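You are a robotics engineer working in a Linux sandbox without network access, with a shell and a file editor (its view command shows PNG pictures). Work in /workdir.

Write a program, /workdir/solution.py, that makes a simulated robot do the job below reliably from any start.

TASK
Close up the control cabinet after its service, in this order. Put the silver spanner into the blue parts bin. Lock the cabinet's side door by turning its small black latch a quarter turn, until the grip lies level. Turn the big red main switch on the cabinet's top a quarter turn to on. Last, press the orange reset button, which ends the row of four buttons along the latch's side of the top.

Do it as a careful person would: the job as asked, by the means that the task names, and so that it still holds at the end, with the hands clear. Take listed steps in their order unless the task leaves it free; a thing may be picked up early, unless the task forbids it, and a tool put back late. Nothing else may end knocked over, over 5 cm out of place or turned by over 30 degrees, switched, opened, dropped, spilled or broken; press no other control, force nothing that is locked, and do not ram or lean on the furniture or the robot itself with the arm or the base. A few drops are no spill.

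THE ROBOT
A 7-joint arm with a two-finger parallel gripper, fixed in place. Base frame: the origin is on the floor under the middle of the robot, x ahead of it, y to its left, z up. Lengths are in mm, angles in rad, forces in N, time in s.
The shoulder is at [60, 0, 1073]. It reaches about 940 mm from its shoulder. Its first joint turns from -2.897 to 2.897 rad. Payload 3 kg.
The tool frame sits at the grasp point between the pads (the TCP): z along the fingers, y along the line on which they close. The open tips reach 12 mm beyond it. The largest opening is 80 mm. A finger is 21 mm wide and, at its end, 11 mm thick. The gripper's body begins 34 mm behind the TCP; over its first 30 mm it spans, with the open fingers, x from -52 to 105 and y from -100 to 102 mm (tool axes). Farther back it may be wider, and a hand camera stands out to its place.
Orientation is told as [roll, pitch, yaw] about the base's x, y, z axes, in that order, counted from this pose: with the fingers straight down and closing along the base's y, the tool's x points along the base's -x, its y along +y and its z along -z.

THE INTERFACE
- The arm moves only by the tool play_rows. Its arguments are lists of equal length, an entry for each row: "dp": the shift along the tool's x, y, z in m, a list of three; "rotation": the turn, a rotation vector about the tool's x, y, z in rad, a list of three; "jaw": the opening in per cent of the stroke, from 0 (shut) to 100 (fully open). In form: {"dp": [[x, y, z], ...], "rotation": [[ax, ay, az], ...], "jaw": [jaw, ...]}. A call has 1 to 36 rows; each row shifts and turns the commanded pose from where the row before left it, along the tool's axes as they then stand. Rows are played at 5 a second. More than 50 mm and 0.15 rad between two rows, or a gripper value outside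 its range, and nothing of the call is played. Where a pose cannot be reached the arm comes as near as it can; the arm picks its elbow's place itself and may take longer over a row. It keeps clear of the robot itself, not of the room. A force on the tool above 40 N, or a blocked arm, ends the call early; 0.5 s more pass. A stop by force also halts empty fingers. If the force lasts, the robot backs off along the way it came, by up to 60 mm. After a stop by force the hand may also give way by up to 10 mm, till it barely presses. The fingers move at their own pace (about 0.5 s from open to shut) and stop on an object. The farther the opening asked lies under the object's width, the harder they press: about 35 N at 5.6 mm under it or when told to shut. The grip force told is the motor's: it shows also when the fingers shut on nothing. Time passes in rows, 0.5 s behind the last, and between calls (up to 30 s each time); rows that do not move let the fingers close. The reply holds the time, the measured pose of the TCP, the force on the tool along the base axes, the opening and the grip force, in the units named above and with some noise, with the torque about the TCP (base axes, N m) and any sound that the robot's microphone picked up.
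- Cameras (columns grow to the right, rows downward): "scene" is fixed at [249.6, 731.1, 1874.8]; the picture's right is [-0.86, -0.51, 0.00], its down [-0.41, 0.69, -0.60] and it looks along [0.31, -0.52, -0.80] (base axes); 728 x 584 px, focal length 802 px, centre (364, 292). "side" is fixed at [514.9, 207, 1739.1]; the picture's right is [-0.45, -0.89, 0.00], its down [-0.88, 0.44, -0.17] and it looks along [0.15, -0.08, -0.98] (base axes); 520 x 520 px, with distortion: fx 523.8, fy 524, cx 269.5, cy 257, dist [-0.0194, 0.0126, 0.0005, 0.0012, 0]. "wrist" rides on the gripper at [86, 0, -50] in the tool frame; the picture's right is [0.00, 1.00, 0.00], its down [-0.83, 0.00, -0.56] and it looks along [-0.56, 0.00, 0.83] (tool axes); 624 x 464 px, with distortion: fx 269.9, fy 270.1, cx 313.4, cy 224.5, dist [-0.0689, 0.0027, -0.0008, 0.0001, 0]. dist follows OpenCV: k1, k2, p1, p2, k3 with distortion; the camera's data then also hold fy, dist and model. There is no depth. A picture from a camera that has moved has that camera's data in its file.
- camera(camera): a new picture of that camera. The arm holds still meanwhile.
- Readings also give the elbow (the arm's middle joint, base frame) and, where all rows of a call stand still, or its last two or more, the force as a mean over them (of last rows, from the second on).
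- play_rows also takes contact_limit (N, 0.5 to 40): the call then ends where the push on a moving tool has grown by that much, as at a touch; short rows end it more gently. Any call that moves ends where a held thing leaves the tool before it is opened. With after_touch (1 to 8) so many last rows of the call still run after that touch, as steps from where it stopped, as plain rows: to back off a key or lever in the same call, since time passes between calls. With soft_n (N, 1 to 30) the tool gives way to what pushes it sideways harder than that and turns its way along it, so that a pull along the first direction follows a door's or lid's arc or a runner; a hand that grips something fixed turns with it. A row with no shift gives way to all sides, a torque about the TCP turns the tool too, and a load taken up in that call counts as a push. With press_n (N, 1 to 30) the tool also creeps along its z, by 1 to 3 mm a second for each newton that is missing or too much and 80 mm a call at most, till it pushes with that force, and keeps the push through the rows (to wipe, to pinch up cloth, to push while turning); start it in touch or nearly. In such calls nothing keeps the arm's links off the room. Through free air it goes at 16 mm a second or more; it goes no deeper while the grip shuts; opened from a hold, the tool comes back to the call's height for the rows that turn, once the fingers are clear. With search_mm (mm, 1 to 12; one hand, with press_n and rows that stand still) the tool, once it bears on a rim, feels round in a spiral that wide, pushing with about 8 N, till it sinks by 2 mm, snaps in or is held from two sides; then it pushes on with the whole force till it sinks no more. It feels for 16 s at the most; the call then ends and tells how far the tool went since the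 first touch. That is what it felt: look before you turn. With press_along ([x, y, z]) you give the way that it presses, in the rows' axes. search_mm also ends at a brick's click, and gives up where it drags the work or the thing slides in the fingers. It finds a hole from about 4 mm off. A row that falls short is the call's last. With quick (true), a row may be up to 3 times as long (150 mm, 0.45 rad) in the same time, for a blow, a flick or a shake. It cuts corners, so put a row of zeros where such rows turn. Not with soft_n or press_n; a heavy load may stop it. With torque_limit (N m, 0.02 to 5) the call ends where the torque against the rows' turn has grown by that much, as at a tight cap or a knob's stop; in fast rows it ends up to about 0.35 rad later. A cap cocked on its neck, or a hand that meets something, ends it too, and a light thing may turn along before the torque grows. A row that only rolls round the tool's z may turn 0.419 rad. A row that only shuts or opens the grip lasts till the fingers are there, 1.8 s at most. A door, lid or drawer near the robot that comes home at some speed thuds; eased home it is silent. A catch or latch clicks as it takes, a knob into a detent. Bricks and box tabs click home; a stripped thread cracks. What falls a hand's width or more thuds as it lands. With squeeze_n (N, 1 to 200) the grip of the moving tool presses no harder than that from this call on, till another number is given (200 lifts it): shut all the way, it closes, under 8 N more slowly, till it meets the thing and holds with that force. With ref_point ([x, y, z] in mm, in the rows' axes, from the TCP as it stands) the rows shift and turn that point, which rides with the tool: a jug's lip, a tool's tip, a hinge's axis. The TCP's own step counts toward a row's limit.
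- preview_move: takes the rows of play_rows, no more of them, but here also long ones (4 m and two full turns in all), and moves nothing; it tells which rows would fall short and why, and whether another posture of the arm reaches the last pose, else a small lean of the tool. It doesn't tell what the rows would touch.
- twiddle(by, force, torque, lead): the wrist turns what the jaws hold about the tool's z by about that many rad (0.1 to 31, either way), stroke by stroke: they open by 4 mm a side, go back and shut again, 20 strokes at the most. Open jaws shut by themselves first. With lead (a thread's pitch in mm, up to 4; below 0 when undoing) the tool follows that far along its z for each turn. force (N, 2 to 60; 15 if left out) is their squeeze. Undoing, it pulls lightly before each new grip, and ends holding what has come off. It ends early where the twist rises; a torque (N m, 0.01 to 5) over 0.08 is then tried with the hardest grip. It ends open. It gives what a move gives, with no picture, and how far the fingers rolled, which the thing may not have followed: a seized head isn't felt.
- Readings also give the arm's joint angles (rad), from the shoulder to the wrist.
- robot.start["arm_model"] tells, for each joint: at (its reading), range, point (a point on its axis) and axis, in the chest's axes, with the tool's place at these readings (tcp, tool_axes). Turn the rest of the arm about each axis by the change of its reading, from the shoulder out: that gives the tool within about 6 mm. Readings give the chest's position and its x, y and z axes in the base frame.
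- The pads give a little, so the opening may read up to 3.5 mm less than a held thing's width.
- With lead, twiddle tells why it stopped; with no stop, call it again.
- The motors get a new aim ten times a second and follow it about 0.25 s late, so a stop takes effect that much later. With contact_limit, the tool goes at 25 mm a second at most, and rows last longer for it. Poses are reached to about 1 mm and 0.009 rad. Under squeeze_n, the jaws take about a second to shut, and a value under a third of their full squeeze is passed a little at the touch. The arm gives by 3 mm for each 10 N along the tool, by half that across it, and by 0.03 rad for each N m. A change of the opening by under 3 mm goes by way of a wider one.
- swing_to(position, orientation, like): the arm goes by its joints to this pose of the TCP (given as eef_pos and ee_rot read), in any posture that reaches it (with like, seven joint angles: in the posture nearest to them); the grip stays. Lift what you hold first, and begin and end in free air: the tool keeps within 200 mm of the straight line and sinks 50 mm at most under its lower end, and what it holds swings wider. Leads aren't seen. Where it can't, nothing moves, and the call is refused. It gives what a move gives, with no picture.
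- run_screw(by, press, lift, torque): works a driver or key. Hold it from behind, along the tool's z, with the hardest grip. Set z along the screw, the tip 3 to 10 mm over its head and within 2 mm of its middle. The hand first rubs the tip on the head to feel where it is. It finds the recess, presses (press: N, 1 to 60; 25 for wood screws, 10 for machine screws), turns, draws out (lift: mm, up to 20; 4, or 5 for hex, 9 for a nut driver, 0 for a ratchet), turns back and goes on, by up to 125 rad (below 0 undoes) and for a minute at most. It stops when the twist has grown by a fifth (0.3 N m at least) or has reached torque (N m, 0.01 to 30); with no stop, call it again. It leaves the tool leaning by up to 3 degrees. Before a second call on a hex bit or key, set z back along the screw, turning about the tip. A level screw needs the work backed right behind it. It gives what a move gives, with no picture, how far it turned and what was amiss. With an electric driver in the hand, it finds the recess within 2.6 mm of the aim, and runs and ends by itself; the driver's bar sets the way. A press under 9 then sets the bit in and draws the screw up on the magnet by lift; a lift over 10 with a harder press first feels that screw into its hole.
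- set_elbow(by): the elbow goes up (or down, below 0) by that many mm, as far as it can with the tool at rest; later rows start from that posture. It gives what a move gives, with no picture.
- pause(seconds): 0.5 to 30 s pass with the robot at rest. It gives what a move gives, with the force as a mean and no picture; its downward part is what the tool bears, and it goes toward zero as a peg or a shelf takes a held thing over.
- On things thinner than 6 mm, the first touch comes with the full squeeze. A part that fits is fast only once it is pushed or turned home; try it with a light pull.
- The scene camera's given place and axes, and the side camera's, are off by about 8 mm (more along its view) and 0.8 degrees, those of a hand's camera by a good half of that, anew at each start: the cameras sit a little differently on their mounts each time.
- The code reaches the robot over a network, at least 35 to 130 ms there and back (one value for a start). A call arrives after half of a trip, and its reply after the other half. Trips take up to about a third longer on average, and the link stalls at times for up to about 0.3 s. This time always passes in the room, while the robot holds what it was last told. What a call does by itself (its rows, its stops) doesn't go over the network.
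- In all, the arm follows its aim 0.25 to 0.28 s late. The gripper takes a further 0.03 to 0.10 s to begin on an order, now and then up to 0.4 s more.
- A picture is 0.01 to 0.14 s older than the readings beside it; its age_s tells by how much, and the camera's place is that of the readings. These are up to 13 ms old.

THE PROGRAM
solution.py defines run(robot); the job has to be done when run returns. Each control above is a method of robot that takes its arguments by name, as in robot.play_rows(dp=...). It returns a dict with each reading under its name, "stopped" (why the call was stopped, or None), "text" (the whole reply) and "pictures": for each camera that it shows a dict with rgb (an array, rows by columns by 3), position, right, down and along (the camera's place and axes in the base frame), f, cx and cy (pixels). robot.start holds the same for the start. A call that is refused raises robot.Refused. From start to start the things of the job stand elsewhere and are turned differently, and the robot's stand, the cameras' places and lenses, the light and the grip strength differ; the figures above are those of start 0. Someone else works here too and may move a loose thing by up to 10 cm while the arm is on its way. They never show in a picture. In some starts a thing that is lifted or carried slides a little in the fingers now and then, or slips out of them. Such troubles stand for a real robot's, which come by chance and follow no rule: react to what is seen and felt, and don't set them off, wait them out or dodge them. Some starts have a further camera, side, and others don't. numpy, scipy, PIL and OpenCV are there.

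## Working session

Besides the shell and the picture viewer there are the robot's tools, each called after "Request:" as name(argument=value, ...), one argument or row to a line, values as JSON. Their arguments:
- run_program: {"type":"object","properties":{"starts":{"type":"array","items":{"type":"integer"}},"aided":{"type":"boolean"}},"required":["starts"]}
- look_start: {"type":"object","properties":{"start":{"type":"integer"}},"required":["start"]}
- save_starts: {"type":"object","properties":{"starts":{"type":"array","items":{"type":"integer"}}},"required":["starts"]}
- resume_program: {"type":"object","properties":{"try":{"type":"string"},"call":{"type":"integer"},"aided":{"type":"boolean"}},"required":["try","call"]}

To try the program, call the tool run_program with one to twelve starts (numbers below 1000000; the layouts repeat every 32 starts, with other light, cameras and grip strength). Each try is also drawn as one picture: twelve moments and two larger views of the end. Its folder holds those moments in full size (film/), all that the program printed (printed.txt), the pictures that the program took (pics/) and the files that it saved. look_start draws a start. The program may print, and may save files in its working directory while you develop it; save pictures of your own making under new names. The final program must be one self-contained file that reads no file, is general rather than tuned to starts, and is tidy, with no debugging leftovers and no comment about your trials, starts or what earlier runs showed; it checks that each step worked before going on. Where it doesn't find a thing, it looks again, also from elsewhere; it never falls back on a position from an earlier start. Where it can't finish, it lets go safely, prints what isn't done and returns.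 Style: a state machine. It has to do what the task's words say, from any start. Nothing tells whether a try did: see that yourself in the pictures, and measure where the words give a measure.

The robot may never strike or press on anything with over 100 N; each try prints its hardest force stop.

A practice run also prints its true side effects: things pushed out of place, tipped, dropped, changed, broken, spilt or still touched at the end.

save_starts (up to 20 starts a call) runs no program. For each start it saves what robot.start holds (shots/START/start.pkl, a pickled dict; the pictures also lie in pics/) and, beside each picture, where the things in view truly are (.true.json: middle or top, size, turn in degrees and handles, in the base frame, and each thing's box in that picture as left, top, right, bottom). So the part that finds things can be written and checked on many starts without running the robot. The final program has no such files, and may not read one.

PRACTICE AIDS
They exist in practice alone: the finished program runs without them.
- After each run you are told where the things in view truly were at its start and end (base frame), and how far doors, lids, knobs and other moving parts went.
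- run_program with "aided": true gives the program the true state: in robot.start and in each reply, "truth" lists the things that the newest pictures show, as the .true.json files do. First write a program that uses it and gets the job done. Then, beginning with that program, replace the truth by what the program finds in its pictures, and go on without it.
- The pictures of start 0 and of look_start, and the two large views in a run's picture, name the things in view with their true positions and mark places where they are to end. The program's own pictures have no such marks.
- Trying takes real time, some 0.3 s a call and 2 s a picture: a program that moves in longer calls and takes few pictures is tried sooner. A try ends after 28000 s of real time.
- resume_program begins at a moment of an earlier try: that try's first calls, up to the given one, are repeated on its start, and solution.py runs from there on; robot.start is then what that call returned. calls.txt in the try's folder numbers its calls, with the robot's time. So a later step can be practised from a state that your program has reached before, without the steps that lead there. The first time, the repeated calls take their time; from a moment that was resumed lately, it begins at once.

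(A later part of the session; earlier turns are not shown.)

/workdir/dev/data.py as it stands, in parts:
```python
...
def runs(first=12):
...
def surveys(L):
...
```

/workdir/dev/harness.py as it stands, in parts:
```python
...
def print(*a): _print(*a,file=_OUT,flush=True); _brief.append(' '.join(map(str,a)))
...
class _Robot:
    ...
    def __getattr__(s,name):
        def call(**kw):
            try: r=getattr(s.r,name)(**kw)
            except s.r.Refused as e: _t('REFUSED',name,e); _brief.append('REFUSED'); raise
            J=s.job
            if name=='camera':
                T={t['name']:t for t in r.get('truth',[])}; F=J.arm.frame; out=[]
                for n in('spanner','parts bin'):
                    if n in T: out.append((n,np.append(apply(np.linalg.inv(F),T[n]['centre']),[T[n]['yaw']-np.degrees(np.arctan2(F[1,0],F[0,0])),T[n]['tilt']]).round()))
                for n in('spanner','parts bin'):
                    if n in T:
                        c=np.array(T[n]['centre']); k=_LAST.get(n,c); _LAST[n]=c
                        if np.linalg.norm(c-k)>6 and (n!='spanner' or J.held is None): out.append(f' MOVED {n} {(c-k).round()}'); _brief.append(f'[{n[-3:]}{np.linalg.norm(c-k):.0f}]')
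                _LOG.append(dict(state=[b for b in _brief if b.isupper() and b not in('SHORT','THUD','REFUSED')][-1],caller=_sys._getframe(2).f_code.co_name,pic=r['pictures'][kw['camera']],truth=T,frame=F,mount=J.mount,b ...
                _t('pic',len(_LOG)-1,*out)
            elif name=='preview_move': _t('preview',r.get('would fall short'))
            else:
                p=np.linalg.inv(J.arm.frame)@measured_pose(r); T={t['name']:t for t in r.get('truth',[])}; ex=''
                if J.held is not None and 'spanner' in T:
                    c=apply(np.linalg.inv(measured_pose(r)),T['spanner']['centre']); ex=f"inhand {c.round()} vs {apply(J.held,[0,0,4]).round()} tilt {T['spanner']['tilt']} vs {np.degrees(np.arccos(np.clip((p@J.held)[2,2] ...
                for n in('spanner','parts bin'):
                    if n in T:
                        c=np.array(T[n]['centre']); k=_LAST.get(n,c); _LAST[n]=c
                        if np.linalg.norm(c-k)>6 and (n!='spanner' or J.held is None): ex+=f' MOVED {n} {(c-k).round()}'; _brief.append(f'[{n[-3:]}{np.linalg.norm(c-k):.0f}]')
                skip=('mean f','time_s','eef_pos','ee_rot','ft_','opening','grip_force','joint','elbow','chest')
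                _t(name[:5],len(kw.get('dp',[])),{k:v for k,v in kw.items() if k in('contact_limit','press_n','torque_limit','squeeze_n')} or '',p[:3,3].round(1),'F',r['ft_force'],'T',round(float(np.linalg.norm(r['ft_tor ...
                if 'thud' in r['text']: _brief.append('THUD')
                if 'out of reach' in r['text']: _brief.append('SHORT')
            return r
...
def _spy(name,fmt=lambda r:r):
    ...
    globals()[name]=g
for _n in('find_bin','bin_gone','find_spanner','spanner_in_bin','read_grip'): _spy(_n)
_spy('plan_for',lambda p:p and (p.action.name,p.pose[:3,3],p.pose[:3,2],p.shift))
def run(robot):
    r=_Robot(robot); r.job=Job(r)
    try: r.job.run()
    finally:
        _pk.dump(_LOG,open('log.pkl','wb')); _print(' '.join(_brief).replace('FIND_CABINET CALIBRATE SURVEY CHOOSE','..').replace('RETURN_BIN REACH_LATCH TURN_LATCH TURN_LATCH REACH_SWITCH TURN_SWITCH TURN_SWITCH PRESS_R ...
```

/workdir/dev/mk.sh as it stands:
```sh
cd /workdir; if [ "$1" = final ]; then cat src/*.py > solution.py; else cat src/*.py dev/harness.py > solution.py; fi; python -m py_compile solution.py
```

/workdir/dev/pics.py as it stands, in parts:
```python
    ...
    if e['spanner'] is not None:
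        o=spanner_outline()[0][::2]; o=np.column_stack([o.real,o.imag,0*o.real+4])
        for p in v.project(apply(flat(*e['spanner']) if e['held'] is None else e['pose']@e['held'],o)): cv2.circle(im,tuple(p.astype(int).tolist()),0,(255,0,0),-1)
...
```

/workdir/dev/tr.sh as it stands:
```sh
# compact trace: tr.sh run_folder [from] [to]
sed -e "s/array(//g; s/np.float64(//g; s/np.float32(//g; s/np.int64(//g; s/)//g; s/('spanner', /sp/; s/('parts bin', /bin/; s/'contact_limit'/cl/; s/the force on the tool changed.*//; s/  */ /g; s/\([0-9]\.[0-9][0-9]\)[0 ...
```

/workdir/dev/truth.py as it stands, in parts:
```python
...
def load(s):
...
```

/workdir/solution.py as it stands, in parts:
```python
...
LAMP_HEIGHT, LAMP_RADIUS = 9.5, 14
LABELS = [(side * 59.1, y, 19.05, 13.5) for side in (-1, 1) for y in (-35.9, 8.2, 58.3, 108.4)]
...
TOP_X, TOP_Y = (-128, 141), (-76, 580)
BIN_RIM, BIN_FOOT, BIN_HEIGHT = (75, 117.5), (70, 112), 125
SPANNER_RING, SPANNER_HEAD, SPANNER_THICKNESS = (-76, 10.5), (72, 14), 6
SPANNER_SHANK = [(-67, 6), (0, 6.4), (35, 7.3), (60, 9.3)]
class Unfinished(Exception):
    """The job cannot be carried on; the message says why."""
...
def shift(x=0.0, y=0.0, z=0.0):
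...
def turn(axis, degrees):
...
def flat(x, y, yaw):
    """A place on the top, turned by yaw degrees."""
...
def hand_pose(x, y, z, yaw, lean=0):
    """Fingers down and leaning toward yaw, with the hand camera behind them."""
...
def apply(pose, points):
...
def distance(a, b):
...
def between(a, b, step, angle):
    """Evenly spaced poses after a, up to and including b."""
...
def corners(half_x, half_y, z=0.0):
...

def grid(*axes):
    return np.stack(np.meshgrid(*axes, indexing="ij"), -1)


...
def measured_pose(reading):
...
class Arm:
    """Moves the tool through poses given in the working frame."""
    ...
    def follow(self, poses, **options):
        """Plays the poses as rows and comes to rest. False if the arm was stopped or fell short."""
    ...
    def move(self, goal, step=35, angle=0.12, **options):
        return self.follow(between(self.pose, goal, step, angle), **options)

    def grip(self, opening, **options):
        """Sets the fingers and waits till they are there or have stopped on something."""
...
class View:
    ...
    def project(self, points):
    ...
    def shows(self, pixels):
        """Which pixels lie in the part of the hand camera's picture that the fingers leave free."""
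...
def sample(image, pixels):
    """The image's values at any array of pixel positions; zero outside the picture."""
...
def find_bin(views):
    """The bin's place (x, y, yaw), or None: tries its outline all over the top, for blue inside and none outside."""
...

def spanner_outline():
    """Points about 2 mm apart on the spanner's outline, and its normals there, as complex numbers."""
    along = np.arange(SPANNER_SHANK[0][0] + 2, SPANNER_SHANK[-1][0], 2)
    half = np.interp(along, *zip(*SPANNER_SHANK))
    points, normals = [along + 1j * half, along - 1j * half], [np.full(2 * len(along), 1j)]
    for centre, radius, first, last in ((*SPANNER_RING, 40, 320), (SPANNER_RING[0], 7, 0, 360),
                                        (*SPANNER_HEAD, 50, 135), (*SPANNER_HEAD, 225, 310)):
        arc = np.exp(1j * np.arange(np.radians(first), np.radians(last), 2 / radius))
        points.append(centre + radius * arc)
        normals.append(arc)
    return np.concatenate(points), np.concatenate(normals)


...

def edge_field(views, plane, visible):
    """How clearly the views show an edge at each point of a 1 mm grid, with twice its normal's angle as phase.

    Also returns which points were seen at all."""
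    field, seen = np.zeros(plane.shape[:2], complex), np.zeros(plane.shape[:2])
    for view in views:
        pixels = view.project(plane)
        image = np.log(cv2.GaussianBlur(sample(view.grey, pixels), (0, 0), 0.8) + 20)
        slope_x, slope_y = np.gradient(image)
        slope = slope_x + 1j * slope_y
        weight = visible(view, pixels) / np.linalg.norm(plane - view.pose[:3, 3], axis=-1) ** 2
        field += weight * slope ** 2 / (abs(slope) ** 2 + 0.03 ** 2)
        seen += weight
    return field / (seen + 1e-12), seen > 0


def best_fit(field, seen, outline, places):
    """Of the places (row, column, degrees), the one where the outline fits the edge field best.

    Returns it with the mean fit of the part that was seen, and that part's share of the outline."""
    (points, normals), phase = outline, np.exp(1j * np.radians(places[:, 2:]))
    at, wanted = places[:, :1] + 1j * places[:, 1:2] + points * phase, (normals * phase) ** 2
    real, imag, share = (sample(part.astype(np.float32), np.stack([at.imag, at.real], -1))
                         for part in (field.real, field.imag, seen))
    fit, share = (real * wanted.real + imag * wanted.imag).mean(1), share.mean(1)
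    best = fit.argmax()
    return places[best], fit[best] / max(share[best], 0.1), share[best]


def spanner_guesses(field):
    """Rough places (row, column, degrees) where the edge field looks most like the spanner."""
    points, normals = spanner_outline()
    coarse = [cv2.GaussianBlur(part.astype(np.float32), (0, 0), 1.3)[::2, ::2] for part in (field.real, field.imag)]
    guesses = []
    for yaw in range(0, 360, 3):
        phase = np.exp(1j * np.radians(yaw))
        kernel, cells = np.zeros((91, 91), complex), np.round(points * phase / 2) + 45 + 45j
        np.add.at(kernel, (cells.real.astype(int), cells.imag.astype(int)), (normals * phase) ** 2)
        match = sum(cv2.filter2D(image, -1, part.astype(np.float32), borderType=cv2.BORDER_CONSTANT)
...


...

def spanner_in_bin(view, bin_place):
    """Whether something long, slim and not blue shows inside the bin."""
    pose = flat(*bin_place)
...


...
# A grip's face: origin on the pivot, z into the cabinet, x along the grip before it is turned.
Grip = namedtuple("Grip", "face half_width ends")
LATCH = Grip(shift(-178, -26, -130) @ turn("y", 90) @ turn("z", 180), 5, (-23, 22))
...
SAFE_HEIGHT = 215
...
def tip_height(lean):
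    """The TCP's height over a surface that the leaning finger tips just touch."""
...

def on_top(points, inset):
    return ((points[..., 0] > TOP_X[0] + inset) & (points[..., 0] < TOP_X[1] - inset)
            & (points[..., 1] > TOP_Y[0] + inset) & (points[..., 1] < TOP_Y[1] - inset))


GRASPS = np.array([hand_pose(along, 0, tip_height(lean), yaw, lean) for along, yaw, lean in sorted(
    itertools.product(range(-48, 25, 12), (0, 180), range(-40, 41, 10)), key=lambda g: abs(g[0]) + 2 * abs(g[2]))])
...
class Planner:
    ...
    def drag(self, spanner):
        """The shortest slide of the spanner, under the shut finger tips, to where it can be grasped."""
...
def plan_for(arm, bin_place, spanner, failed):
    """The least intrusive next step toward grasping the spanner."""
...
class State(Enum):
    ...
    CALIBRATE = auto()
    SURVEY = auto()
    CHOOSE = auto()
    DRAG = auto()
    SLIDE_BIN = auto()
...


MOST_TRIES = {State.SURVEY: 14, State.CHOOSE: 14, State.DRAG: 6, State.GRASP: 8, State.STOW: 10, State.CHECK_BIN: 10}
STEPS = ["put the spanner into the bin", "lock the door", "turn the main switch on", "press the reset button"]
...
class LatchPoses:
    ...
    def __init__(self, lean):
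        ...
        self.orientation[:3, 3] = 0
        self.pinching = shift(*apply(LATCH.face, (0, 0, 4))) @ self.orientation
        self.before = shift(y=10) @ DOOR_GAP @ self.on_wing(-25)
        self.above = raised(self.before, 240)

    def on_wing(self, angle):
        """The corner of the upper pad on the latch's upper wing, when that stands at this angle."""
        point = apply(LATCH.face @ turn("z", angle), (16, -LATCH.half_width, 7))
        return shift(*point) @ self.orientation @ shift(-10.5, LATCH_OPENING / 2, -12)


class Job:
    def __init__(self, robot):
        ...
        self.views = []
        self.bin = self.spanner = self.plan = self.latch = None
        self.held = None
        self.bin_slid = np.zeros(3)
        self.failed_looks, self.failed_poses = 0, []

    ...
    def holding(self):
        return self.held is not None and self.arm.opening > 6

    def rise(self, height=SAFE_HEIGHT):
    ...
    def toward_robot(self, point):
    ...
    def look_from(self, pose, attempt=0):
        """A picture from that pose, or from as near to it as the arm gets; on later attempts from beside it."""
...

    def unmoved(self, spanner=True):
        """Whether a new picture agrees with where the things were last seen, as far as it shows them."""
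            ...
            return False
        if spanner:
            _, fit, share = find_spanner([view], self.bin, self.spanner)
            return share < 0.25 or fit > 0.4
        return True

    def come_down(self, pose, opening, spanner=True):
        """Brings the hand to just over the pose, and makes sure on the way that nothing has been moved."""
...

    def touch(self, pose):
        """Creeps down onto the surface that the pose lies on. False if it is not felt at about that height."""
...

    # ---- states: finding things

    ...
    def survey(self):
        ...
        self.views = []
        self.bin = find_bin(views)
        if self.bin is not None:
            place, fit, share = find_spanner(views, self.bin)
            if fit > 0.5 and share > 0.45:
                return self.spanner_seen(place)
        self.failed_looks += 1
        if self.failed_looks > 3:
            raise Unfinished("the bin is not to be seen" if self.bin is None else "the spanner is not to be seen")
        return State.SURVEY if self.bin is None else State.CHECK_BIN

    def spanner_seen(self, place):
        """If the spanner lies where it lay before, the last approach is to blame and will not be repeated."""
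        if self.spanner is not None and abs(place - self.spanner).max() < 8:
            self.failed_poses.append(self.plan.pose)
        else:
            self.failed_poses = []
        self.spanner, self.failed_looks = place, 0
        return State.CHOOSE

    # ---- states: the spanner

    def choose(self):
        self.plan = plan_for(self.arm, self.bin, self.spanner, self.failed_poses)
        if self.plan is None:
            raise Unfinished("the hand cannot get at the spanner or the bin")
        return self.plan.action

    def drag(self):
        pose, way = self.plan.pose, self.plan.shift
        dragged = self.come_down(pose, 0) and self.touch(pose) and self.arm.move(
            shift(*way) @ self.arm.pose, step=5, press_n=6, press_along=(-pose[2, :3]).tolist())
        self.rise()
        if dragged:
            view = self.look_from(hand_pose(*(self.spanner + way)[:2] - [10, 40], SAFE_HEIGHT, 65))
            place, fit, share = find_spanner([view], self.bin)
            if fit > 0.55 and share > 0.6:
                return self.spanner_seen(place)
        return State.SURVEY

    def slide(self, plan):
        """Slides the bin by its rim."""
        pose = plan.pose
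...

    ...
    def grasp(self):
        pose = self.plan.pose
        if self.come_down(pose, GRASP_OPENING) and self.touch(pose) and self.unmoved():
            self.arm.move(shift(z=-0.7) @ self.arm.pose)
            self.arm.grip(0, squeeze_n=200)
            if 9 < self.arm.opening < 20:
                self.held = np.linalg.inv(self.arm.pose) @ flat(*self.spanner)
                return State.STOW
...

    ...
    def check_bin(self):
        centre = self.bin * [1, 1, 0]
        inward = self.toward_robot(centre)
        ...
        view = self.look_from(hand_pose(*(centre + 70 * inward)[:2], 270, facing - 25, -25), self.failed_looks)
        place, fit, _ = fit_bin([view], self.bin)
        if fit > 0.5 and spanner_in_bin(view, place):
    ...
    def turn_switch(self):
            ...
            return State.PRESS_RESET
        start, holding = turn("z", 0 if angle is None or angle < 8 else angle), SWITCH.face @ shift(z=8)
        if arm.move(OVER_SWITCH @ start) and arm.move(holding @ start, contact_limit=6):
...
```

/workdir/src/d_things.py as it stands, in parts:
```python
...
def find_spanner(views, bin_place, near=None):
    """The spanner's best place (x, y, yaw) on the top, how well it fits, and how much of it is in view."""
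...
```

View /workdir/dev/v.jpg

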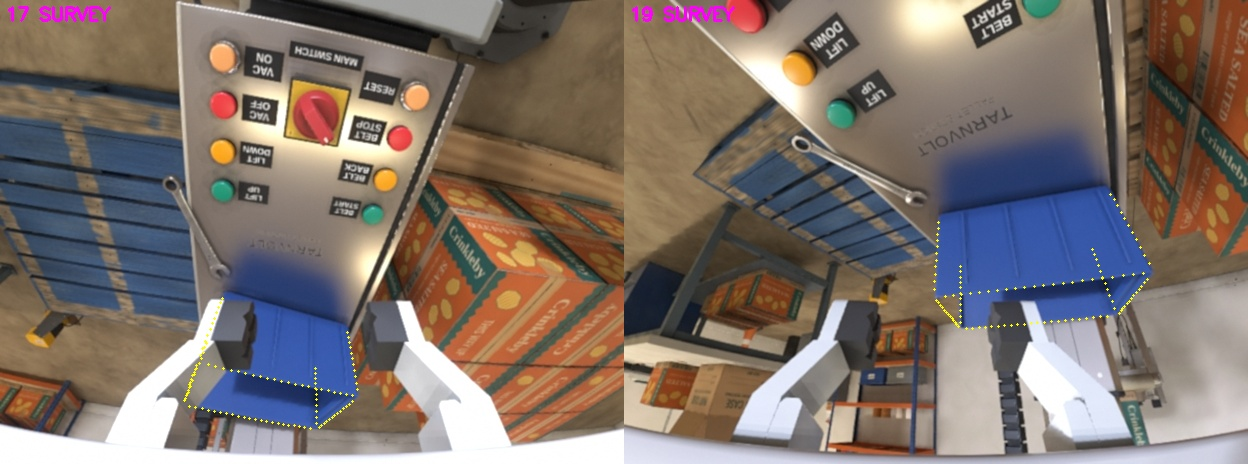

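```bash
cd /workdir && grep -n "camera" runs/018_start2/calls.txt | sed -n '16p'; grep find_spanner runs/018_start2/trace.txt | tail -2; cat > dev/x_lift.py <<'E'

def run(robot):
    st=dict(robot.start)
    F=_pk.load(open('/workdir/runs/%s/log.pkl'%RUN,'rb'))[-1]['frame']
    arm=Arm.__new__(Arm); arm.robot=robot; arm.reading=st; arm.frame=F; arm.commanded=measured_pose(st); arm.jaw=30; arm.clicks=0
    arm.move(shift(z=-0.7)@arm.pose); arm.grip(0,squeeze_n=SQ)
    g=arm.pose; out=[]
    for z in (0,20,40,60,80,110,150,190):
        ok=arm.move(shift(z=z)@g); r=arm.reading
        t={t['name']:t for t in robot.camera(camera='wrist')['truth']}.get('spanner')
        _print(z,r['opening'],r['grip_force'],t and (apply(np.linalg.inv(F),t['centre']).round(),t['yaw'],t['tilt']))
        if r['opening']<3: break
E
(cat src/*.py dev/harness.py; echo "RUN='016_start14'; SQ=12"; cat dev/x_lift.py) > solution.py
```

```text
47:47 100.5 s camera
      find_spanner (array([-57., 318., 345.]), np.float64(0.4694755864112591), np.float32(0.7131647))
      find_spanner (array([127., 181., 288.]), np.float64(0.42275935851200436), np.float32(0.78890306))
```

Request:
resume_program(
  try="016_start14",
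  call=37,
  aided=true,
)

```text
start 14: the program ran to its end; ended at 83 s after 13 calls; force stops 0; side effects: none; picture: runs/019_start14/film.png
truly, at the start (base frame, mm): spanner middle [754.0, 160.0, 734.0], turned -45.0 degrees; parts bin middle [916.0, 241.0, 792.0], turned -57.0 degrees; cabinet latch middle [533.0, 157.0, 602.0], turned to 0.0 degrees (shut 0.0, open 90.0); main switch middle [658.0, 70.0, 753.0], turned to 0.0 degrees (shut 0.0, open 90.0); reset button middle [566.0, 111.0, 743.0], slid to -0.0 (shut 0.0, open 4.0)
truly, at the end (base frame, mm): spanner middle [721.0, 235.0, 734.0], turned -68.0 degrees; parts bin middle [916.0, 241.0, 792.0], turned -57.0 degrees; cabinet latch middle [533.0, 157.0, 602.0], turned to 0.0 degrees (shut 0.0, open 90.0); main switch middle [658.0, 70.0, 753.0], turned to 0.0 degrees (shut 0.0, open 90.0); reset button middle [566.0, 111.0, 743.0], slid to -0.0 (shut 0.0, open 4.0); belt start button middle [667.0, 212.0, 738.0], slid to -0.0 (shut 0.0, open 4.0); belt back button middle [632.0, 177.0, 738.0], slid to -0.0 (shut 0.0, open 4.0); belt stop button middle [597.0, 142.0, 738.0], slid to -0.0 (shut 0.0, open 4.0); lift up button middle [802.0, 78.0, 738.0], slid to -0.0 (shut 0.0, open 4.0); lift down button middle [766.0, 43.0, 738.0], slid to -0.0 (shut 0.0, open 4.0); vacuum off button middle [731.0, 7.0, 738.0], slid to -0.0 (shut 0.0, open 4.0); vacuum on button middle [700.0, -24.0, 743.0], slid to -0.0 (shut 0.0, open 4.0); control pendant middle [565.0, -16.0, 602.0], turned -45.0 degrees; control cabinet door middle [727.0, 340.0, 397.0], turned to 0.0 degrees (shut 0.0, open 110.0); emergency stop middle [620.0, -133.0, 613.0], slid to 0.0 (shut 0.0,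 open 7.0)
truly, parts that move: cabinet latch turns from 0 (shut) to 90 (open) degrees: 0 at the start, 0 to 0 on the way, 0 at the end; main switch turns from 0 (shut) to 90 (open) degrees: 0 at the start, 0 to 0 on the way, 0 at the end; reset button slides from 0 (shut) to 4 (open) mm: -0 at the start, -0 to -0 on the way, -0 at the end; belt stop button slides from 0 (shut) to 4 (open) mm: -0 at the start, -0 to -0 on the way, -0 at the end; vacuum off button slides from 0 (shut) to 4 (open) mm: -0 at the start, -0 to -0 on the way, -0 at the end; belt back button slides from 0 (shut) to 4 (open) mm: -0 at the start, -0 to -0 on the way, -0 at the end; vacuum on button slides from 0 (shut) to 4 (open) mm: -0 at the start, -0 to -0 on the way, -0 at the end; lift down button slides from 0 (shut) to 4 (open) mm: -0 at the start, -0 to -0 on the way, -0 at the end
0 13.0 11.4 (array([-56., 170.,   5.]), -47.0, 1)
20 13.0 11.6 (array([-56., 170.,  23.]), -47.0, 1)
40 13.0 11.2 (array([-55., 170.,  43.]), -47.0, 1)
60 3.9 0.0 (array([-74., 162.,   5.]), -68.0, 1)
80 0.0 25.2 (array([-74., 162.,   5.]), -68.0, 1)
```

```bash
cd /workdir && sed -i 's/for z in (0,20,40,60,80,110,150,190):/for z in ZS:/; s/ok=arm.move(shift(z=z)@g)/ok=arm.move(shift(z=z)@g,step=25)/' dev/x_lift.py; (cat src/*.py dev/harness.py; echo "RUN='018_start2'; SQ=12; ZS=(0,160)"; cat dev/x_lift.py) > solution.py
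```

```text
(no output)
```

Request:
resume_program(
  try="018_start2",
  call=47,
  aided=true,
)

```text
start 2: the program ran to its end; ended at 108 s after 7 calls; force stops 0; side effects: spanner is still touched; picture: runs/020_start2/film.png
truly, at the start (base frame, mm): spanner middle [743.0, 59.0, 734.0], turned 165.0 degrees; parts bin middle [899.0, 169.0, 792.0], turned 32.0 degrees; cabinet latch middle [498.0, -19.0, 602.0], turned to 0.0 degrees (shut 0.0, open 90.0); main switch middle [623.0, -107.0, 753.0], turned to 0.0 degrees (shut 0.0, open 90.0); reset button middle [530.0, -66.0, 743.0], slid to -0.0 (shut 0.0, open 4.0); belt stop button middle [561.0, -35.0, 738.0], slid to -0.0 (shut 0.0, open 4.0); belt back button middle [597.0, 0.0, 738.0], slid to -0.0 (shut 0.0, open 4.0); belt start button middle [632.0, 36.0, 738.0], slid to -0.0 (shut 0.0, open 4.0)
truly, at the end (base frame, mm): spanner middle [741.0, -32.0, 893.0], turned 174.0 degrees; parts bin middle [899.0, 169.0, 792.0], turned 32.0 degrees; cabinet latch middle [498.0, -19.0, 602.0], turned to 0.0 degrees (shut 0.0, open 90.0); main switch middle [623.0, -107.0, 753.0], turned to 0.0 degrees (shut 0.0, open 90.0); reset button middle [530.0, -66.0, 743.0], slid to -0.0 (shut 0.0, open 4.0); lift up button middle [767.0, -99.0, 738.0], slid to -0.0 (shut 0.0, open 4.0); lift down button middle [731.0, -134.0, 738.0], slid to -0.0 (shut 0.0, open 4.0); belt start button middle [632.0, 36.0, 738.0], slid to -0.0 (shut 0.0, open 4.0); vacuum off button middle [696.0, -169.0, 738.0], slid to -0.0 (shut 0.0, open 4.0); belt back button middle [597.0, 0.0, 738.0], slid to -0.0 (shut 0.0, open 4.0); vacuum on button middle [665.0, -201.0, 743.0], slid to -0.0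 (shut 0.0, open 4.0); belt stop button middle [561.0, -35.0, 738.0], slid to -0.0 (shut 0.0, open 4.0); control pendant middle [529.0, -193.0, 602.0], turned -45.0 degrees; emergency stop middle [585.0, -310.0, 613.0], slid to 0.0 (shut 0.0, open 7.0)
truly, parts that move: cabinet latch turns from 0 (shut) to 90 (open) degrees: 0 at the start, 0 to 0 on the way, 0 at the end; main switch turns from 0 (shut) to 90 (open) degrees: 0 at the start, 0 to 0 on the way, 0 at the end; reset button slides from 0 (shut) to 4 (open) mm: -0 at the start, -0 to -0 on the way, -0 at the end; belt stop button slides from 0 (shut) to 4 (open) mm: -0 at the start, -0 to -0 on the way, -0 at the end; belt back button slides from 0 (shut) to 4 (open) mm: -0 at the start, -0 to -0 on the way, -0 at the end; belt start button slides from 0 (shut) to 4 (open) mm: -0 at the start, -0 to -0 on the way, -0 at the end; vacuum off button slides from 0 (shut) to 4 (open) mm: -0 at the start, -0 to -0 on the way, -0 at the end; vacuum on button slides from 0 (shut) to 4 (open) mm: -0 at the start, -0 to -0 on the way, -0 at the end
0 13.0 10.9 (array([ 30., 137.,   4.]), 174.0, 1)
160 13.0 10.7 (array([ 30., 137., 163.]), 174.0, 1)
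```

```bash
cd /workdir && (cat src/*.py dev/harness.py; echo "RUN='018_start2'; SQ=200; ZS=(0,160,170,180,190,200,210,200,190)"; cat dev/x_lift.py) > solution.py
```

```text
(no output)
```

Request:
resume_program(
  try="018_start2",
  call=47,
  aided=true,
)

```text
start 2: the program ran to its end; ended at 107 s after 7 calls; force stops 0; side effects: none; picture: runs/021_start2/film.png
truly, at the start (base frame, mm): spanner middle [743.0, 59.0, 734.0], turned 165.0 degrees; parts bin middle [899.0, 169.0, 792.0], turned 32.0 degrees; cabinet latch middle [498.0, -19.0, 602.0], turned to 0.0 degrees (shut 0.0, open 90.0); main switch middle [623.0, -107.0, 753.0], turned to 0.0 degrees (shut 0.0, open 90.0); reset button middle [530.0, -66.0, 743.0], slid to -0.0 (shut 0.0, open 4.0); belt stop button middle [561.0, -35.0, 738.0], slid to -0.0 (shut 0.0, open 4.0); belt back button middle [597.0, 0.0, 738.0], slid to -0.0 (shut 0.0, open 4.0); belt start button middle [632.0, 36.0, 738.0], slid to -0.0 (shut 0.0, open 4.0)
truly, at the end (base frame, mm): spanner middle [757.0, -52.0, 734.0], turned 171.0 degrees; parts bin middle [899.0, 169.0, 792.0], turned 32.0 degrees; cabinet latch middle [498.0, -19.0, 602.0], turned to 0.0 degrees (shut 0.0, open 90.0); main switch middle [623.0, -107.0, 753.0], turned to 0.0 degrees (shut 0.0, open 90.0); reset button middle [530.0, -66.0, 743.0], slid to -0.0 (shut 0.0, open 4.0); lift up button middle [767.0, -99.0, 738.0], slid to -0.0 (shut 0.0, open 4.0); lift down button middle [731.0, -134.0, 738.0], slid to -0.0 (shut 0.0, open 4.0); belt start button middle [632.0, 36.0, 738.0], slid to -0.0 (shut 0.0, open 4.0); vacuum off button middle [696.0, -169.0, 738.0], slid to -0.0 (shut 0.0, open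 4.0); belt back button middle [597.0, 0.0, 738.0], slid to -0.0 (shut 0.0, open 4.0); vacuum on button middle [665.0, -201.0, 743.0], slid to -0.0 (shut 0.0, open 4.0); belt stop button middle [561.0, -35.0, 738.0], slid to -0.0 (shut 0.0, open 4.0); control pendant middle [529.0, -193.0, 602.0], turned -45.0 degrees; emergency stop middle [585.0, -310.0, 613.0], slid to 0.0 (shut 0.0, open 7.0)
truly, parts that move: cabinet latch turns from 0 (shut) to 90 (open) degrees: 0 at the start, 0 to 0 on the way, 0 at the end; main switch turns from 0 (shut) to 90 (open) degrees: 0 at the start, 0 to 0 on the way, 0 at the end; reset button slides from 0 (shut) to 4 (open) mm: -0 at the start, -0 to -0 on the way, -0 at the end; belt stop button slides from 0 (shut) to 4 (open) mm: -0 at the start, -0 to -0 on the way, -0 at the end; belt back button slides from 0 (shut) to 4 (open) mm: -0 at the start, -0 to -0 on the way, -0 at the end; belt start button slides from 0 (shut) to 4 (open) mm: -0 at the start, -0 to -0 on the way, -0 at the end; lift up button slides from 0 (shut) to 4 (open) mm: -0 at the start, -0 to -0 on the way, -0 at the end; lift down button slides from 0 (shut) to 4 (open) mm: -0 at the start, -0 to -0 on the way, -0 at the end
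0 12.3 43.2 (array([ 30., 137.,   4.]), 174.0, 1)
160 0.1 29.6 (array([ 55., 134.,   4.]), 171.0, 179)
```

```bash
cd /workdir && cat > dev/s1.py <<'E'
from data import *
def err(p,t): return np.hypot(*(p[:2]-t[:2])), abs((p[2]-t[2]+90)%180-90), abs((p[2]-t[2]+180)%360-180)>90
for name,L in runs(16):
    out=[]
    for g in surveys(L):
        if g[-1]['tsp'] is None or g[0]['tsp'] is None or g[-1]['tbin'] is None or abs(g[0]['tsp']-g[-1]['tsp']).max()>3: continue
        V=[e['view'] for e in g]; b=g[-1]['tbin']; t=g[-1]['tsp']
        p,f,s=find_spanner(V,b); d,a,fl=err(p,t)
        out.append(f"{f:.2f}/{s:.2f}"+(f"!d{d:.0f}a{a:.0f}" if d>4 or a>3 else '')+('F' if fl else ''))
    print(name[4:],*out,end=' | ',flush=True)
E
cd dev; time OMP_NUM_THREADS=1 python s1.py
```

```text
start12 0.70/1.00 | start14 0.69/0.84 0.41/0.91!d35a0 0.39/0.97!d119a85 0.45/0.91!d35a1 0.42/0.92!d36a0 | start15 0.71/1.00 | start28 0.72/1.00 0.70/1.00 0.70/1.00 | start3 0.72/1.00 0.66/1.00 | start4 0.66/1.00 | start5 0.70/0.92 | start9 0.73/1.00 0.72/1.00 | start1 0.72/0.91 | start10 0.72/1.00 | start13 0.67/1.00 | start18 0.65/1.00 0.65/0.98 0.63/0.97 0.61/0.99 | start19 0.72/0.94 0.72/0.96 | start2 0.72/1.00 0.70/0.99 0.43/0.80!d6a3F 0.41/0.83!d219a52F 0.44/0.76!d223a53F 0.42/0.79!d4a5F | start25 0.71/1.00 0.66/1.00 0.66/1.00 | start46 0.71/0.84 | start5 0.73/0.92 | start7 0.71/1.00 | 
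real	2m50.268s
user	2m44.634s
sys	0m6.487s
```

```bash
cd /workdir && python - <<'E'
import sys; sys.path.insert(0,'dev'); from ed import *
cut(D,'def spanner_outline','def edge_field','''# Points about 2 mm apart on an outline and its normals there, as complex numbers, and its height over the top.
Outline = namedtuple("Outline", "points normals height")


def flat_outline():
    along = np.arange(SPANNER_SHANK[0][0] + 2, SPANNER_SHANK[-1][0], 2)
    half = np.interp(along, *zip(*SPANNER_SHANK))
    points, normals = [along + 1j * half, along - 1j * half], [np.full(2 * len(along), 1j)]
    for centre, radius, first, last in ((*SPANNER_RING, 40, 320), (SPANNER_RING[0], 7, 0, 360),
                                        (*SPANNER_HEAD, 50, 135), (*SPANNER_HEAD, 225, 310)):
        arc = np.exp(1j * np.arange(np.radians(first), np.radians(last), 2 / radius))
        points.append(centre + radius * arc)
        normals.append(arc)
    return Outline(np.concatenate(points), np.concatenate(normals), 4.0)


def bar_outline(ends, half_width, height):
    along, across = np.arange(ends[0] + 3, ends[1] - 2, 1.5), np.arange(-3, 3.1, 1.5) * 1j
    points = [along + 1j * half_width, along - 1j * half_width, across + ends[0], across + ends[1]]
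    return Outline(np.concatenate(points), np.repeat([1j, 1], [2 * len(along), 2 * len(across)]), height)


LYING_FLAT, ON_EDGE = flat_outline(), bar_outline((-87, 87), SPANNER_THICKNESS / 2, 16.0)
Sighting = namedtuple("Sighting", "place outline fit share")


def plain_ground(points):
    """Which points lie off the top's borders, its labels and its controls."""
    x, y = points[..., 0], points[..., 1]
    plain = (abs(x - TOP_X[0] + 13) > 16) & (abs(x - TOP_X[1]) > 4) & (y > TOP_Y[0] + 4)
    plain &= np.maximum(abs(x), abs(y)) > 38
    for centre_x, centre_y, half_x, half_y in LABELS:
        plain &= (abs(x - centre_x) > half_x + 3) | (abs(y - centre_y) > half_y + 3)
        plain &= np.hypot(abs(x) - 95, y - centre_y) > LAMP_RADIUS + 4
    return plain


''')
sub(D,'''    (points, normals), phase = outline, np.exp(1j * np.radians(places[:, 2:]))
    at, wanted = places[:, :1] + 1j * places[:, 1:2] + points * phase, (normals * phase) ** 2
''','''    phase = np.exp(1j * np.radians(places[:, 2:]))
    at, wanted = places[:, :1] + 1j * places[:, 1:2] + outline.points * phase, (outline.normals * phase) ** 2
''')
cut(D,'def spanner_guesses','def spanner_in_bin','''def rough_places(field, outline, allowed):
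    """Places (row, column, degrees) in the allowed cells where the edge field looks most like the outline."""
    coarse = [cv2.GaussianBlur(part.astype(np.float32), (0, 0), 1.3)[::2, ::2] for part in (field.real, field.imag)]
    guesses = []
    for yaw in range(0, 360, 3):
        phase = np.exp(1j * np.radians(yaw))
        kernel, cells = np.zeros((91, 91), complex), np.round(outline.points * phase / 2) + 45 + 45j
        np.add.at(kernel, (cells.real.astype(int), cells.imag.astype(int)), (outline.normals * phase) ** 2)
        match = sum(cv2.filter2D(image, -1, part.astype(np.float32), borderType=cv2.BORDER_CONSTANT)
                    for image, part in zip(coarse, (kernel.real, kernel.imag))) * allowed[::2, ::2]
        i, j = np.unravel_index(match.argmax(), match.shape)
        guesses.append((match[i, j], (2 * i, 2 * j, yaw)))
    return [guess for _, guess in sorted(guesses, reverse=True)[:6]]


def find_spanner(views, bin_place, outline=LYING_FLAT, near=None):
    """The spanner's best place (x, y, yaw) on the top, how well it fits, and how much of it is in view."""
    plane = grid(np.arange(TOP_X[0] - 80, TOP_X[1] + 70), np.arange(*TOP_Y), [outline.height])[:, :, 0]
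    origin, plain = plane[0, 0] * [1, 1, 0], plain_ground(plane)
    rim, foot = corners(BIN_RIM[0] + 4, BIN_RIM[1] + 4, BIN_HEIGHT + 2), corners(BIN_FOOT[0] + 4, BIN_FOOT[1] + 4)
    ends = apply(flat(*bin_place), np.concatenate([rim, foot]))
    body = np.linspace(ends[:, None], ends[None], 12).reshape(-1, 3)

    def visible(view, pixels):
        ahead = body[(body - view.pose[:3, 3]) @ view.pose[:3, 2] > 15]
        shadow = np.zeros(view.grey.shape, np.float32)
        if len(ahead):
            cv2.fillConvexPoly(shadow, cv2.convexHull(view.project(ahead).astype(np.int32)), 1)
        return plain & view.shows(pixels) & (sample(shadow, pixels) == 0)

    field, seen = edge_field(views, plane, visible)
    guesses = rough_places(field, outline, on_top(plane, -5)) if near is None else [near - origin]
    around = grid(np.arange(-4, 4.1), np.arange(-4, 4.1), np.arange(-3, 3.1, 0.5)).reshape(-1, 3)
    place, fit, share = best_fit(field, seen, outline, np.concatenate([around + guess for guess in guesses]))
    return Sighting(place + origin, outline, fit, share)


''')
cut(D,'Grip = namedtuple',None,'''Grip = namedtuple("Grip", "face outline")
LATCH_HALF_WIDTH = 5
LATCH = Grip(shift(-178, -26, -130) @ turn("y", 90) @ turn("z", 180), bar_outline((-23, 22), LATCH_HALF_WIDTH, 0))
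SWITCH = Grip(hand_pose(0, 0, 48, 135), bar_outline((-18, 26), 6, 0))


def read_grip(view, grip):
    """How far the grip stands turned (degrees), or None if it is not to be made out."""
    steps = np.arange(-45.0, 46)
    plane = apply(grip.face, grid(steps, steps, [0])[:, :, 0])
    field, seen = edge_field([view], plane, lambda view, pixels: sample(np.ones_like(view.grey), pixels) > 0.99)
    places = grid(np.arange(41, 49.1), np.arange(41, 49.1), np.arange(-20, 110.1)).reshape(-1, 3)
    place, fit, _ = best_fit(field, seen, grip.outline, places)
    return place[2] if fit > 0.35 else None


''')
cut(P,'def on_top','GRASPS =','')
sub(A,'''def grid(*axes):''','''def on_top(points, inset):
    return ((points[..., 0] > TOP_X[0] + inset) & (points[..., 0] < TOP_X[1] - inset)
            & (points[..., 1] > TOP_Y[0] + inset) & (points[..., 1] < TOP_Y[1] - inset))


def grid(*axes):''')

sub(B,'''        return self.follow(between(self.pose, goal, step, angle), **options)
''','''        """A straight move, corrected once if it ends beside the goal."""
        arrived = self.follow(between(self.pose, goal, step, angle), **options)
        if arrived and "press_n" not in options and distance(self.pose, goal) > 1:
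            return self.follow([goal], **options)
        return arrived
''')

sub(J,'    SURVEY = auto()\n','    SURVEY = auto()\n    INSPECT = auto()\n')
sub(J,'State.SURVEY: 14, State.CHOOSE: 14, State.DRAG: 6, State.GRASP: 8, State.STOW: 10, State.CHECK_BIN: 10}','State.SURVEY: 16, State.INSPECT: 12, State.CHOOSE: 16, State.DRAG: 8, State.GRASP: 10, State.STOW: 12,\n              State.CHECK_BIN: 16}')
sub(J,'(16, -LATCH.half_width, 7)','(16, -LATCH_HALF_WIDTH, 7)')
sub(J,'''        self.pinching = shift(*apply(LATCH.face, (0, 0, 4))) @ self.orientation
''','''        self.pinching = shift(*apply(LATCH.face, (0, 0, 15 - tip_height(lean)))) @ self.orientation
''')
sub(J,'SWITCH.face @ shift(z=8)','SWITCH.face @ shift(z=3)')
sub(J,'''            arm.grip(0, squeeze_n=200)
            if 9 < arm.opening''','''            arm.grip(0, squeeze_n=25)
            if 9 < arm.opening''')
sub(J,'''        self.bin = self.spanner = self.plan = self.latch = None
        self.held = None
''','''        self.bin = self.spanner = self.plan = self.held = self.latch = None
        self.leads = []
''')
sub(J,'self.arm.opening > 6','self.arm.opening > 3.5')
sub(J,'''        if spanner:
            _, fit, share = find_spanner([view], self.bin, self.spanner)
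            return share < 0.25 or fit > 0.4
''','''        if spanner and self.spanner.outline is LYING_FLAT:
            sighting = find_spanner([view], self.bin, near=self.spanner.place)
            return sighting.share < 0.25 or sighting.fit > 0.4
''')
sub(J,'''    def unmoved(self''','''    def look_down_at(self, place, height):
        point = place * [1, 1, 0]
        inward = self.toward_robot(point)
        facing = np.degrees(np.arctan2(inward[1], inward[0]))
        return self.look_from(hand_pose(*(point + 70 * inward)[:2], height, facing - 25, -25), self.failed_looks)

    def unmoved(self''')
cut(J,'    def touch(self','    # ---- states: finding','''    def touch(self, pose, higher):
        """Creeps down onto the surface that the pose lies on, which may be that much higher. False if not felt."""
        self.arm.move(shift(z=-4) @ pose, step=1.2, contact_limit=3)
        return bool(self.arm.reading["stopped"]) and -3.5 < self.arm.pose[2, 3] - pose[2, 3] < higher

''')
cut(J,'''        self.bin = find_bin(views)
''','    # ---- states: the spanner','''        self.bin = find_bin(views)
        if self.bin is None:
            self.note_failed_look("the bin")
            return State.SURVEY
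        sighting = find_spanner(views, self.bin)
        if sighting.fit > 0.55 and sighting.share > 0.45:
            return self.spanner_seen(sighting)
        singles = sorted((find_spanner([view], self.bin) for view in views), key=lambda s: -s.fit * s.share)
        self.leads = [lead.place for lead in (sighting, *singles)]
        return State.INSPECT

    def inspect(self):
        """Looks straight down at the likeliest places, where the spanner may also stand on its edge."""
        visited = []
        for lead in self.leads:
            if all(np.hypot(*(lead - place)[:2]) > 30 for place in visited):
                visited.append(lead)
                view = self.look_down_at(lead, SAFE_HEIGHT)
                for outline in (LYING_FLAT, ON_EDGE):
                    sighting = find_spanner([view], self.bin, outline)
                    if sighting.fit > 0.6 and sighting.share > 0.5:
                        return self.spanner_seen(sighting)
        self.note_failed_look("the spanner")
        return State.CHECK_BIN

    def note_failed_look(self, thing):
        self.failed_looks += 1
        if self.failed_looks > 4:
            raise Unfinished(f"{thing} is not to be seen")

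    def spanner_seen(self, sighting):
        """If the spanner lies where it lay before, the last approach is not to be repeated."""
        if self.spanner is not None and abs(sighting.place - self.spanner.place).max() < 8:
            self.failed_poses.append(self.plan.pose)
        else:
            self.failed_poses = []
        self.spanner, self.failed_looks = sighting, 0
        return State.CHOOSE

''')
sub(J,'plan_for(self.arm, self.bin, self.spanner, ','plan_for(self.arm, self.bin, self.spanner.place, ')
cut(J,'    def drag(self)','    def slide(self','''    def drag(self):
        pose, way = self.plan.pose, self.plan.shift
        higher = 6 if self.spanner.outline is LYING_FLAT else 22
        dragged = self.come_down(shift(z=higher) @ pose, 0) and self.touch(pose, higher) and self.arm.move(
            shift(*way) @ self.arm.pose, step=5, press_n=6, press_along=(-pose[2, :3]).tolist())
        self.rise()
        if dragged:
            view = self.look_from(hand_pose(*(self.spanner.place + way)[:2] - [10, 40], SAFE_HEIGHT, 65))
            sighting = find_spanner([view], self.bin)
            if sighting.fit > 0.6 and sighting.share > 0.6:
                return self.spanner_seen(sighting)
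        return State.SURVEY

''')
sub(J,'self.touch(pose) and self.unmoved()','self.touch(pose, 3.5) and self.unmoved()')
sub(J,'''            self.arm.grip(0, squeeze_n=200)
            if 9 < self.arm.opening < 20:
                self.held = np.linalg.inv(self.arm.pose) @ flat(*self.spanner)''','''            self.arm.grip(0, squeeze_n=14)
            if 3.5 < self.arm.opening < 20:
                self.held = np.linalg.inv(self.arm.pose) @ flat(*self.spanner.place)''')
cut(J,'''        centre = self.bin * [1, 1, 0]''','        place, fit, _ = fit_bin','''        view = self.look_down_at(self.bin, 270)
''')
H='dev/harness.py'
sub(H,"spanner=J.spanner,","spanner=J.spanner and J.spanner.place,")
sub(H,"'find_spanner',","")
sub(H,"_spy('plan_for'","_spy('find_spanner',lambda s:(s.place,s.outline.height,round(float(s.fit),2),round(float(s.share),2)))\n_spy('plan_for'")
sub(H,"    r=_Robot(robot); r.job=Job(r)","    if 'arm_model' not in robot.start: robot.start['arm_model']=_pk.load(open('/workdir/shots/0/start.pkl','rb'))['arm_model']; _print('no model')\n    r=_Robot(robot); r.job=Job(r)")
sub('dev/pics.py','spanner_outline()[0]','LYING_FLAT.points')
E
sh dev/mk.sh; python -c "
import re;s=open('/workdir/solution.py').read();compile(s,'s','exec')"; python -m pyflakes solution.py 2>&1 | head
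```

```text
python3.13: No module named pyflakes
```

Request:
resume_program(
  try="016_start14",
  call=43,
  aided=true,
)

```text
start 14: the program ran to its end; ended at 298 s after 116 calls; force stops 0; side effects: none; picture: runs/022_start14/film.png
truly, at the start (base frame, mm): spanner middle [754.0, 160.0, 734.0], turned -45.0 degrees; parts bin middle [916.0, 241.0, 792.0], turned -57.0 degrees; cabinet latch middle [533.0, 157.0, 602.0], turned to 0.0 degrees (shut 0.0, open 90.0); main switch middle [658.0, 70.0, 753.0], turned to 0.0 degrees (shut 0.0, open 90.0); reset button middle [566.0, 111.0, 743.0], slid to -0.0 (shut 0.0, open 4.0)
truly, at the end (base frame, mm): spanner middle [940.0, 250.0, 738.0], turned -137.0 degrees; parts bin middle [916.0, 241.0, 792.0], turned -57.0 degrees; cabinet latch middle [531.0, 156.0, 600.0], turned to 89.9 degrees (shut 0.0, open 90.0); main switch middle [660.0, 69.0, 753.0], turned to 90.0 degrees (shut 0.0, open 90.0); reset button middle [566.0, 111.0, 743.0], slid to -0.0 (shut 0.0, open 4.0); belt stop button middle [597.0, 142.0, 738.0], slid to -0.0 (shut 0.0, open 4.0); belt back button middle [632.0, 177.0, 738.0], slid to -0.0 (shut 0.0, open 4.0); belt start button middle [667.0, 212.0, 738.0], slid to -0.0 (shut 0.0, open 4.0); vacuum on button middle [700.0, -24.0, 743.0], slid to -0.0 (shut 0.0, open 4.0); vacuum off button middle [731.0, 7.0, 738.0], slid to -0.0 (shut 0.0, open 4.0); lift down button middle [766.0, 43.0, 738.0], slid to -0.0 (shut 0.0, open 4.0); lift up button middle [802.0, 78.0, 738.0], slid to -0.0 (shut 0.0, open 4.0); control pendant middle [565.0, -16.0, 602.0], turned -45.0 degrees; pendant power button middle [635.0, -118.0, 667.0], slid to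 -0.0 (shut 0.0, open 3.0); emergency stop middle [620.0, -133.0, 613.0], slid to 0.0 (shut 0.0, open 7.0)
truly, parts that move: cabinet latch turns from 0 (shut) to 90 (open) degrees: 0 at the start, 0 to 89.9 on the way, 89.9 at the end; main switch turns from 0 (shut) to 90 (open) degrees: 0 at the start, 0 to 90 on the way, 90 at the end; reset button slides from 0 (shut) to 4 (open) mm: -0 at the start, -0 to 3 on the way, -0 at the end; belt start button slides from 0 (shut) to 4 (open) mm: -0 at the start, -0 to -0 on the way, -0 at the end; belt back button slides from 0 (shut) to 4 (open) mm: -0 at the start, -0 to -0 on the way, -0 at the end; belt stop button slides from 0 (shut) to 4 (open) mm: -0 at the start, -0 to -0 on the way, -0 at the end; lift up button slides from 0 (shut) to 4 (open) mm: -0 at the start, -0 to -0 on the way, -0 at the end; lift down button slides from 0 (shut) to 4 (open) mm: -0 at the start, -0 to -0 on the way, -0 at the end
FIND_CABINET .. DRAG [ner8] CHOOSE GRASP STOW [ner98] CHECK_BIN ..ok
```

```bash
cd /workdir && cat > dev/f.sh <<'E'
# f.sh run pattern nth count : filtered trace from nth occurrence of the pattern
sh /workdir/dev/tr.sh /workdir/runs/$1 | sed 's/ q \[[^]]*\]//; s/ T [0-9.]*//; s/ t [0-9.]*//; s/bin\[.*\]$//; s/\["stopped in row.*/STOP/' | grep -v "^ swing\|^ play_ 2 \[\|bin_gone False" | awk "/$2/{c++} c>=$3" | awk '!(/^ pic/ && p==$3$4){print} /^ pic/{p=$3$4}' | head -$4 | cut -c1-${5:-130}
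E
sh dev/f.sh 022_start14 ^FIND 1 22; grep -c camera runs/022_start14/calls.txt
```

```text
FIND_CABINET
 pic 0 sp[710., 235., 734., -42., 179.] 
FIND_CABINET
CALIBRATE
 play_ 3 [-203.8 -79.8 214.9] F [-0.8, 0.1, -0.3] open 80.1 
 pic 11 sp[-80., 159., 4., 3., 179.] 
 pic 12 sp[-82., 159., 2., 3., 179.] 
SURVEY
 pic 14 sp[-81., 155., 4., 3., 179.] 
 find_bin [ 59.72 303.96 168.12]
 find_spanner ([-83., 156., 2.], 4.0, 0.77, 0.79
CHOOSE
 plan_for ('DRAG', [-96.99, 155.51, 18. ], [ 0., 0., -1.], [ 0, 10, 0]
DRAG
 find_spanner ([-81. , 155. , 3.5], 4.0, 0.81, 0.78
 play_ 5 {cl: 5} [-99.5 155.2 84.2] F [0.2, 0.4, -0.1] open 0.0 G 34.3 
 play_ 2 {cl: 5} [-95.1 155. 84.3] F [0.0, 0.5, 0.9] open 0.0 G 33.7 
 find_spanner ([-81., 156., 4.], 4.0, 0.75, 0.52
 play_ 3 {cl: 5} [-94.3 156.1 31.3] F [0.8, 0.0, 0.4] open 0.0 G 33.5 
 play_ 2 {cl: 5} [-97.6 154.5 31.1] F [-0.4, -0.3, 0.2] open 0.0 G 33.0 
 play_ 16 {cl: 3} [-97.5 155.7 18.8] F [-1.1, -1.0, 0.9] open 0.0 G 33.4 STOP
 play_ 3 {'press_n': 6} [-96.9 166.8 18.6] F [0.2, -1.5, 7.4] open 0.0 G 34.0 MOVED spanner [6. 5. 0.]
41
```

```bash
cd /workdir && cat > dev/x_err.py <<'E'

def run(robot):
    st=dict(robot.start)
    F=_pk.load(open('/workdir/runs/016_start14/log.pkl','rb'))[-1]['frame']
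    arm=Arm(robot); arm.frame=F; arm.jaw=30
    def note(r,goal=None):
        arm.reading=r; arm.commanded=F@goal; return True
    arm.note=note
    def e(): return (np.linalg.inv(F)@measured_pose(arm.reading)-arm.pose)[:3,3].round(1)
    g=arm.pose
    for k in range(6):
        p=shift(z=-130 if k%2==0 else 0)@g; out=[]
        arm.follow(between(arm.pose,p,35,.1)); out.append(e())
        arm.follow([p]*3); out.append(e())
        arm.follow([shift(x=1)@p]); out.append(e())
        arm.follow([p]); out.append(e())
        arm.follow(between(p,shift(z=-12)@p,1.2,.1)); out.append(e())
        _print(*out)
E
cat src/*.py dev/harness.py dev/x_err.py > solution.py
```

```text
(no output)
```

Request:
resume_program(
  try="016_start14",
  call=32,
  aided=true,
)

```text
start 14: the program ran to its end; ended at 109 s after 30 calls; force stops 0; side effects: none; picture: runs/023_start14/film.png
truly, at the start (base frame, mm): spanner middle [754.0, 160.0, 734.0], turned -45.0 degrees; parts bin middle [916.0, 241.0, 792.0], turned -57.0 degrees; cabinet latch middle [533.0, 157.0, 602.0], turned to 0.0 degrees (shut 0.0, open 90.0); main switch middle [658.0, 70.0, 753.0], turned to 0.0 degrees (shut 0.0, open 90.0); reset button middle [566.0, 111.0, 743.0], slid to -0.0 (shut 0.0, open 4.0)
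truly, at the end (base frame, mm): spanner middle [739.0, 228.0, 734.0], turned -46.0 degrees; parts bin middle [916.0, 241.0, 792.0], turned -57.0 degrees; cabinet latch middle [533.0, 157.0, 602.0], turned to 0.0 degrees (shut 0.0, open 90.0); main switch middle [658.0, 70.0, 753.0], turned to 0.0 degrees (shut 0.0, open 90.0); reset button middle [566.0, 111.0, 743.0], slid to -0.0 (shut 0.0, open 4.0); belt start button middle [667.0, 212.0, 738.0], slid to -0.0 (shut 0.0, open 4.0); belt back button middle [632.0, 177.0, 738.0], slid to -0.0 (shut 0.0, open 4.0); belt stop button middle [597.0, 142.0, 738.0], slid to -0.0 (shut 0.0, open 4.0); lift up button middle [802.0, 78.0, 738.0], slid to -0.0 (shut 0.0, open 4.0); lift down button middle [766.0, 43.0, 738.0], slid to -0.0 (shut 0.0, open 4.0); vacuum off button middle [731.0, 7.0, 738.0], slid to -0.0 (shut 0.0, open 4.0); vacuum on button middle [700.0, -24.0, 743.0], slid to -0.0 (shut 0.0, open 4.0); control pendant middle [565.0, -16.0, 602.0], turned -45.0 degrees
truly, parts that move: cabinet latch turns from 0 (shut) to 90 (open) degrees: 0 at the start, 0 to 0 on the way, 0 at the end; main switch turns from 0 (shut) to 90 (open) degrees: 0 at the start, 0 to 0 on the way, 0 at the end; reset button slides from 0 (shut) to 4 (open) mm: -0 at the start, -0 to -0 on the way, -0 at the end; belt stop button slides from 0 (shut) to 4 (open) mm: -0 at the start, -0 to -0 on the way, -0 at the end; vacuum off button slides from 0 (shut) to 4 (open) mm: -0 at the start, -0 to -0 on the way, -0 at the end; belt back button slides from 0 (shut) to 4 (open) mm: -0 at the start, -0 to -0 on the way, -0 at the end; vacuum on button slides from 0 (shut) to 4 (open) mm: -0 at the start, -0 to -0 on the way, -0 at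 the end; lift down button slides from 0 (shut) to 4 (open) mm: -0 at the start, -0 to -0 on the way, -0 at the end
[-0.5  0.4 -0.6] [-0.4  0.4 -0.5] [-0.5  0.4 -0.4] [-0.8  0.8 -0.7] [-0.6 -0.  -0.1]
[-0.6 -1.3  0. ] [-0.8 -1.3 -0.3] [-0.9 -1.3 -0.3] [ 0.1 -1.3 -0.3] [-0.8  0.8  0.4]
[-0.1 -0.2  0.1] [ 0.1 -0.2  0.3] [0.3 0.1 0.3] [-1.1 -0.2  0.2] [-1.2  0.1 -0.6]
[-0.8 -2.1 -1.7] [-0.9 -1.9 -2. ] [-1.  -0.7 -1.2] [-1.1 -0.8  0.2] [-1.7  0.3 -0.1]
[-3.  -1.9 -1.5] [-2.9 -2.1 -1.4] [-2.9 -2.1 -1.3] [-1.7 -1.3 -0.2] [-2.1  0.1 -0.2]
[-2.3 -0.7 -0.2] [-2.4 -0.6 -0.5] [-2.5 -0.9 -0.4] [-1.6 -0.9 -0.3] [-2.5  0.6  0.2]
```

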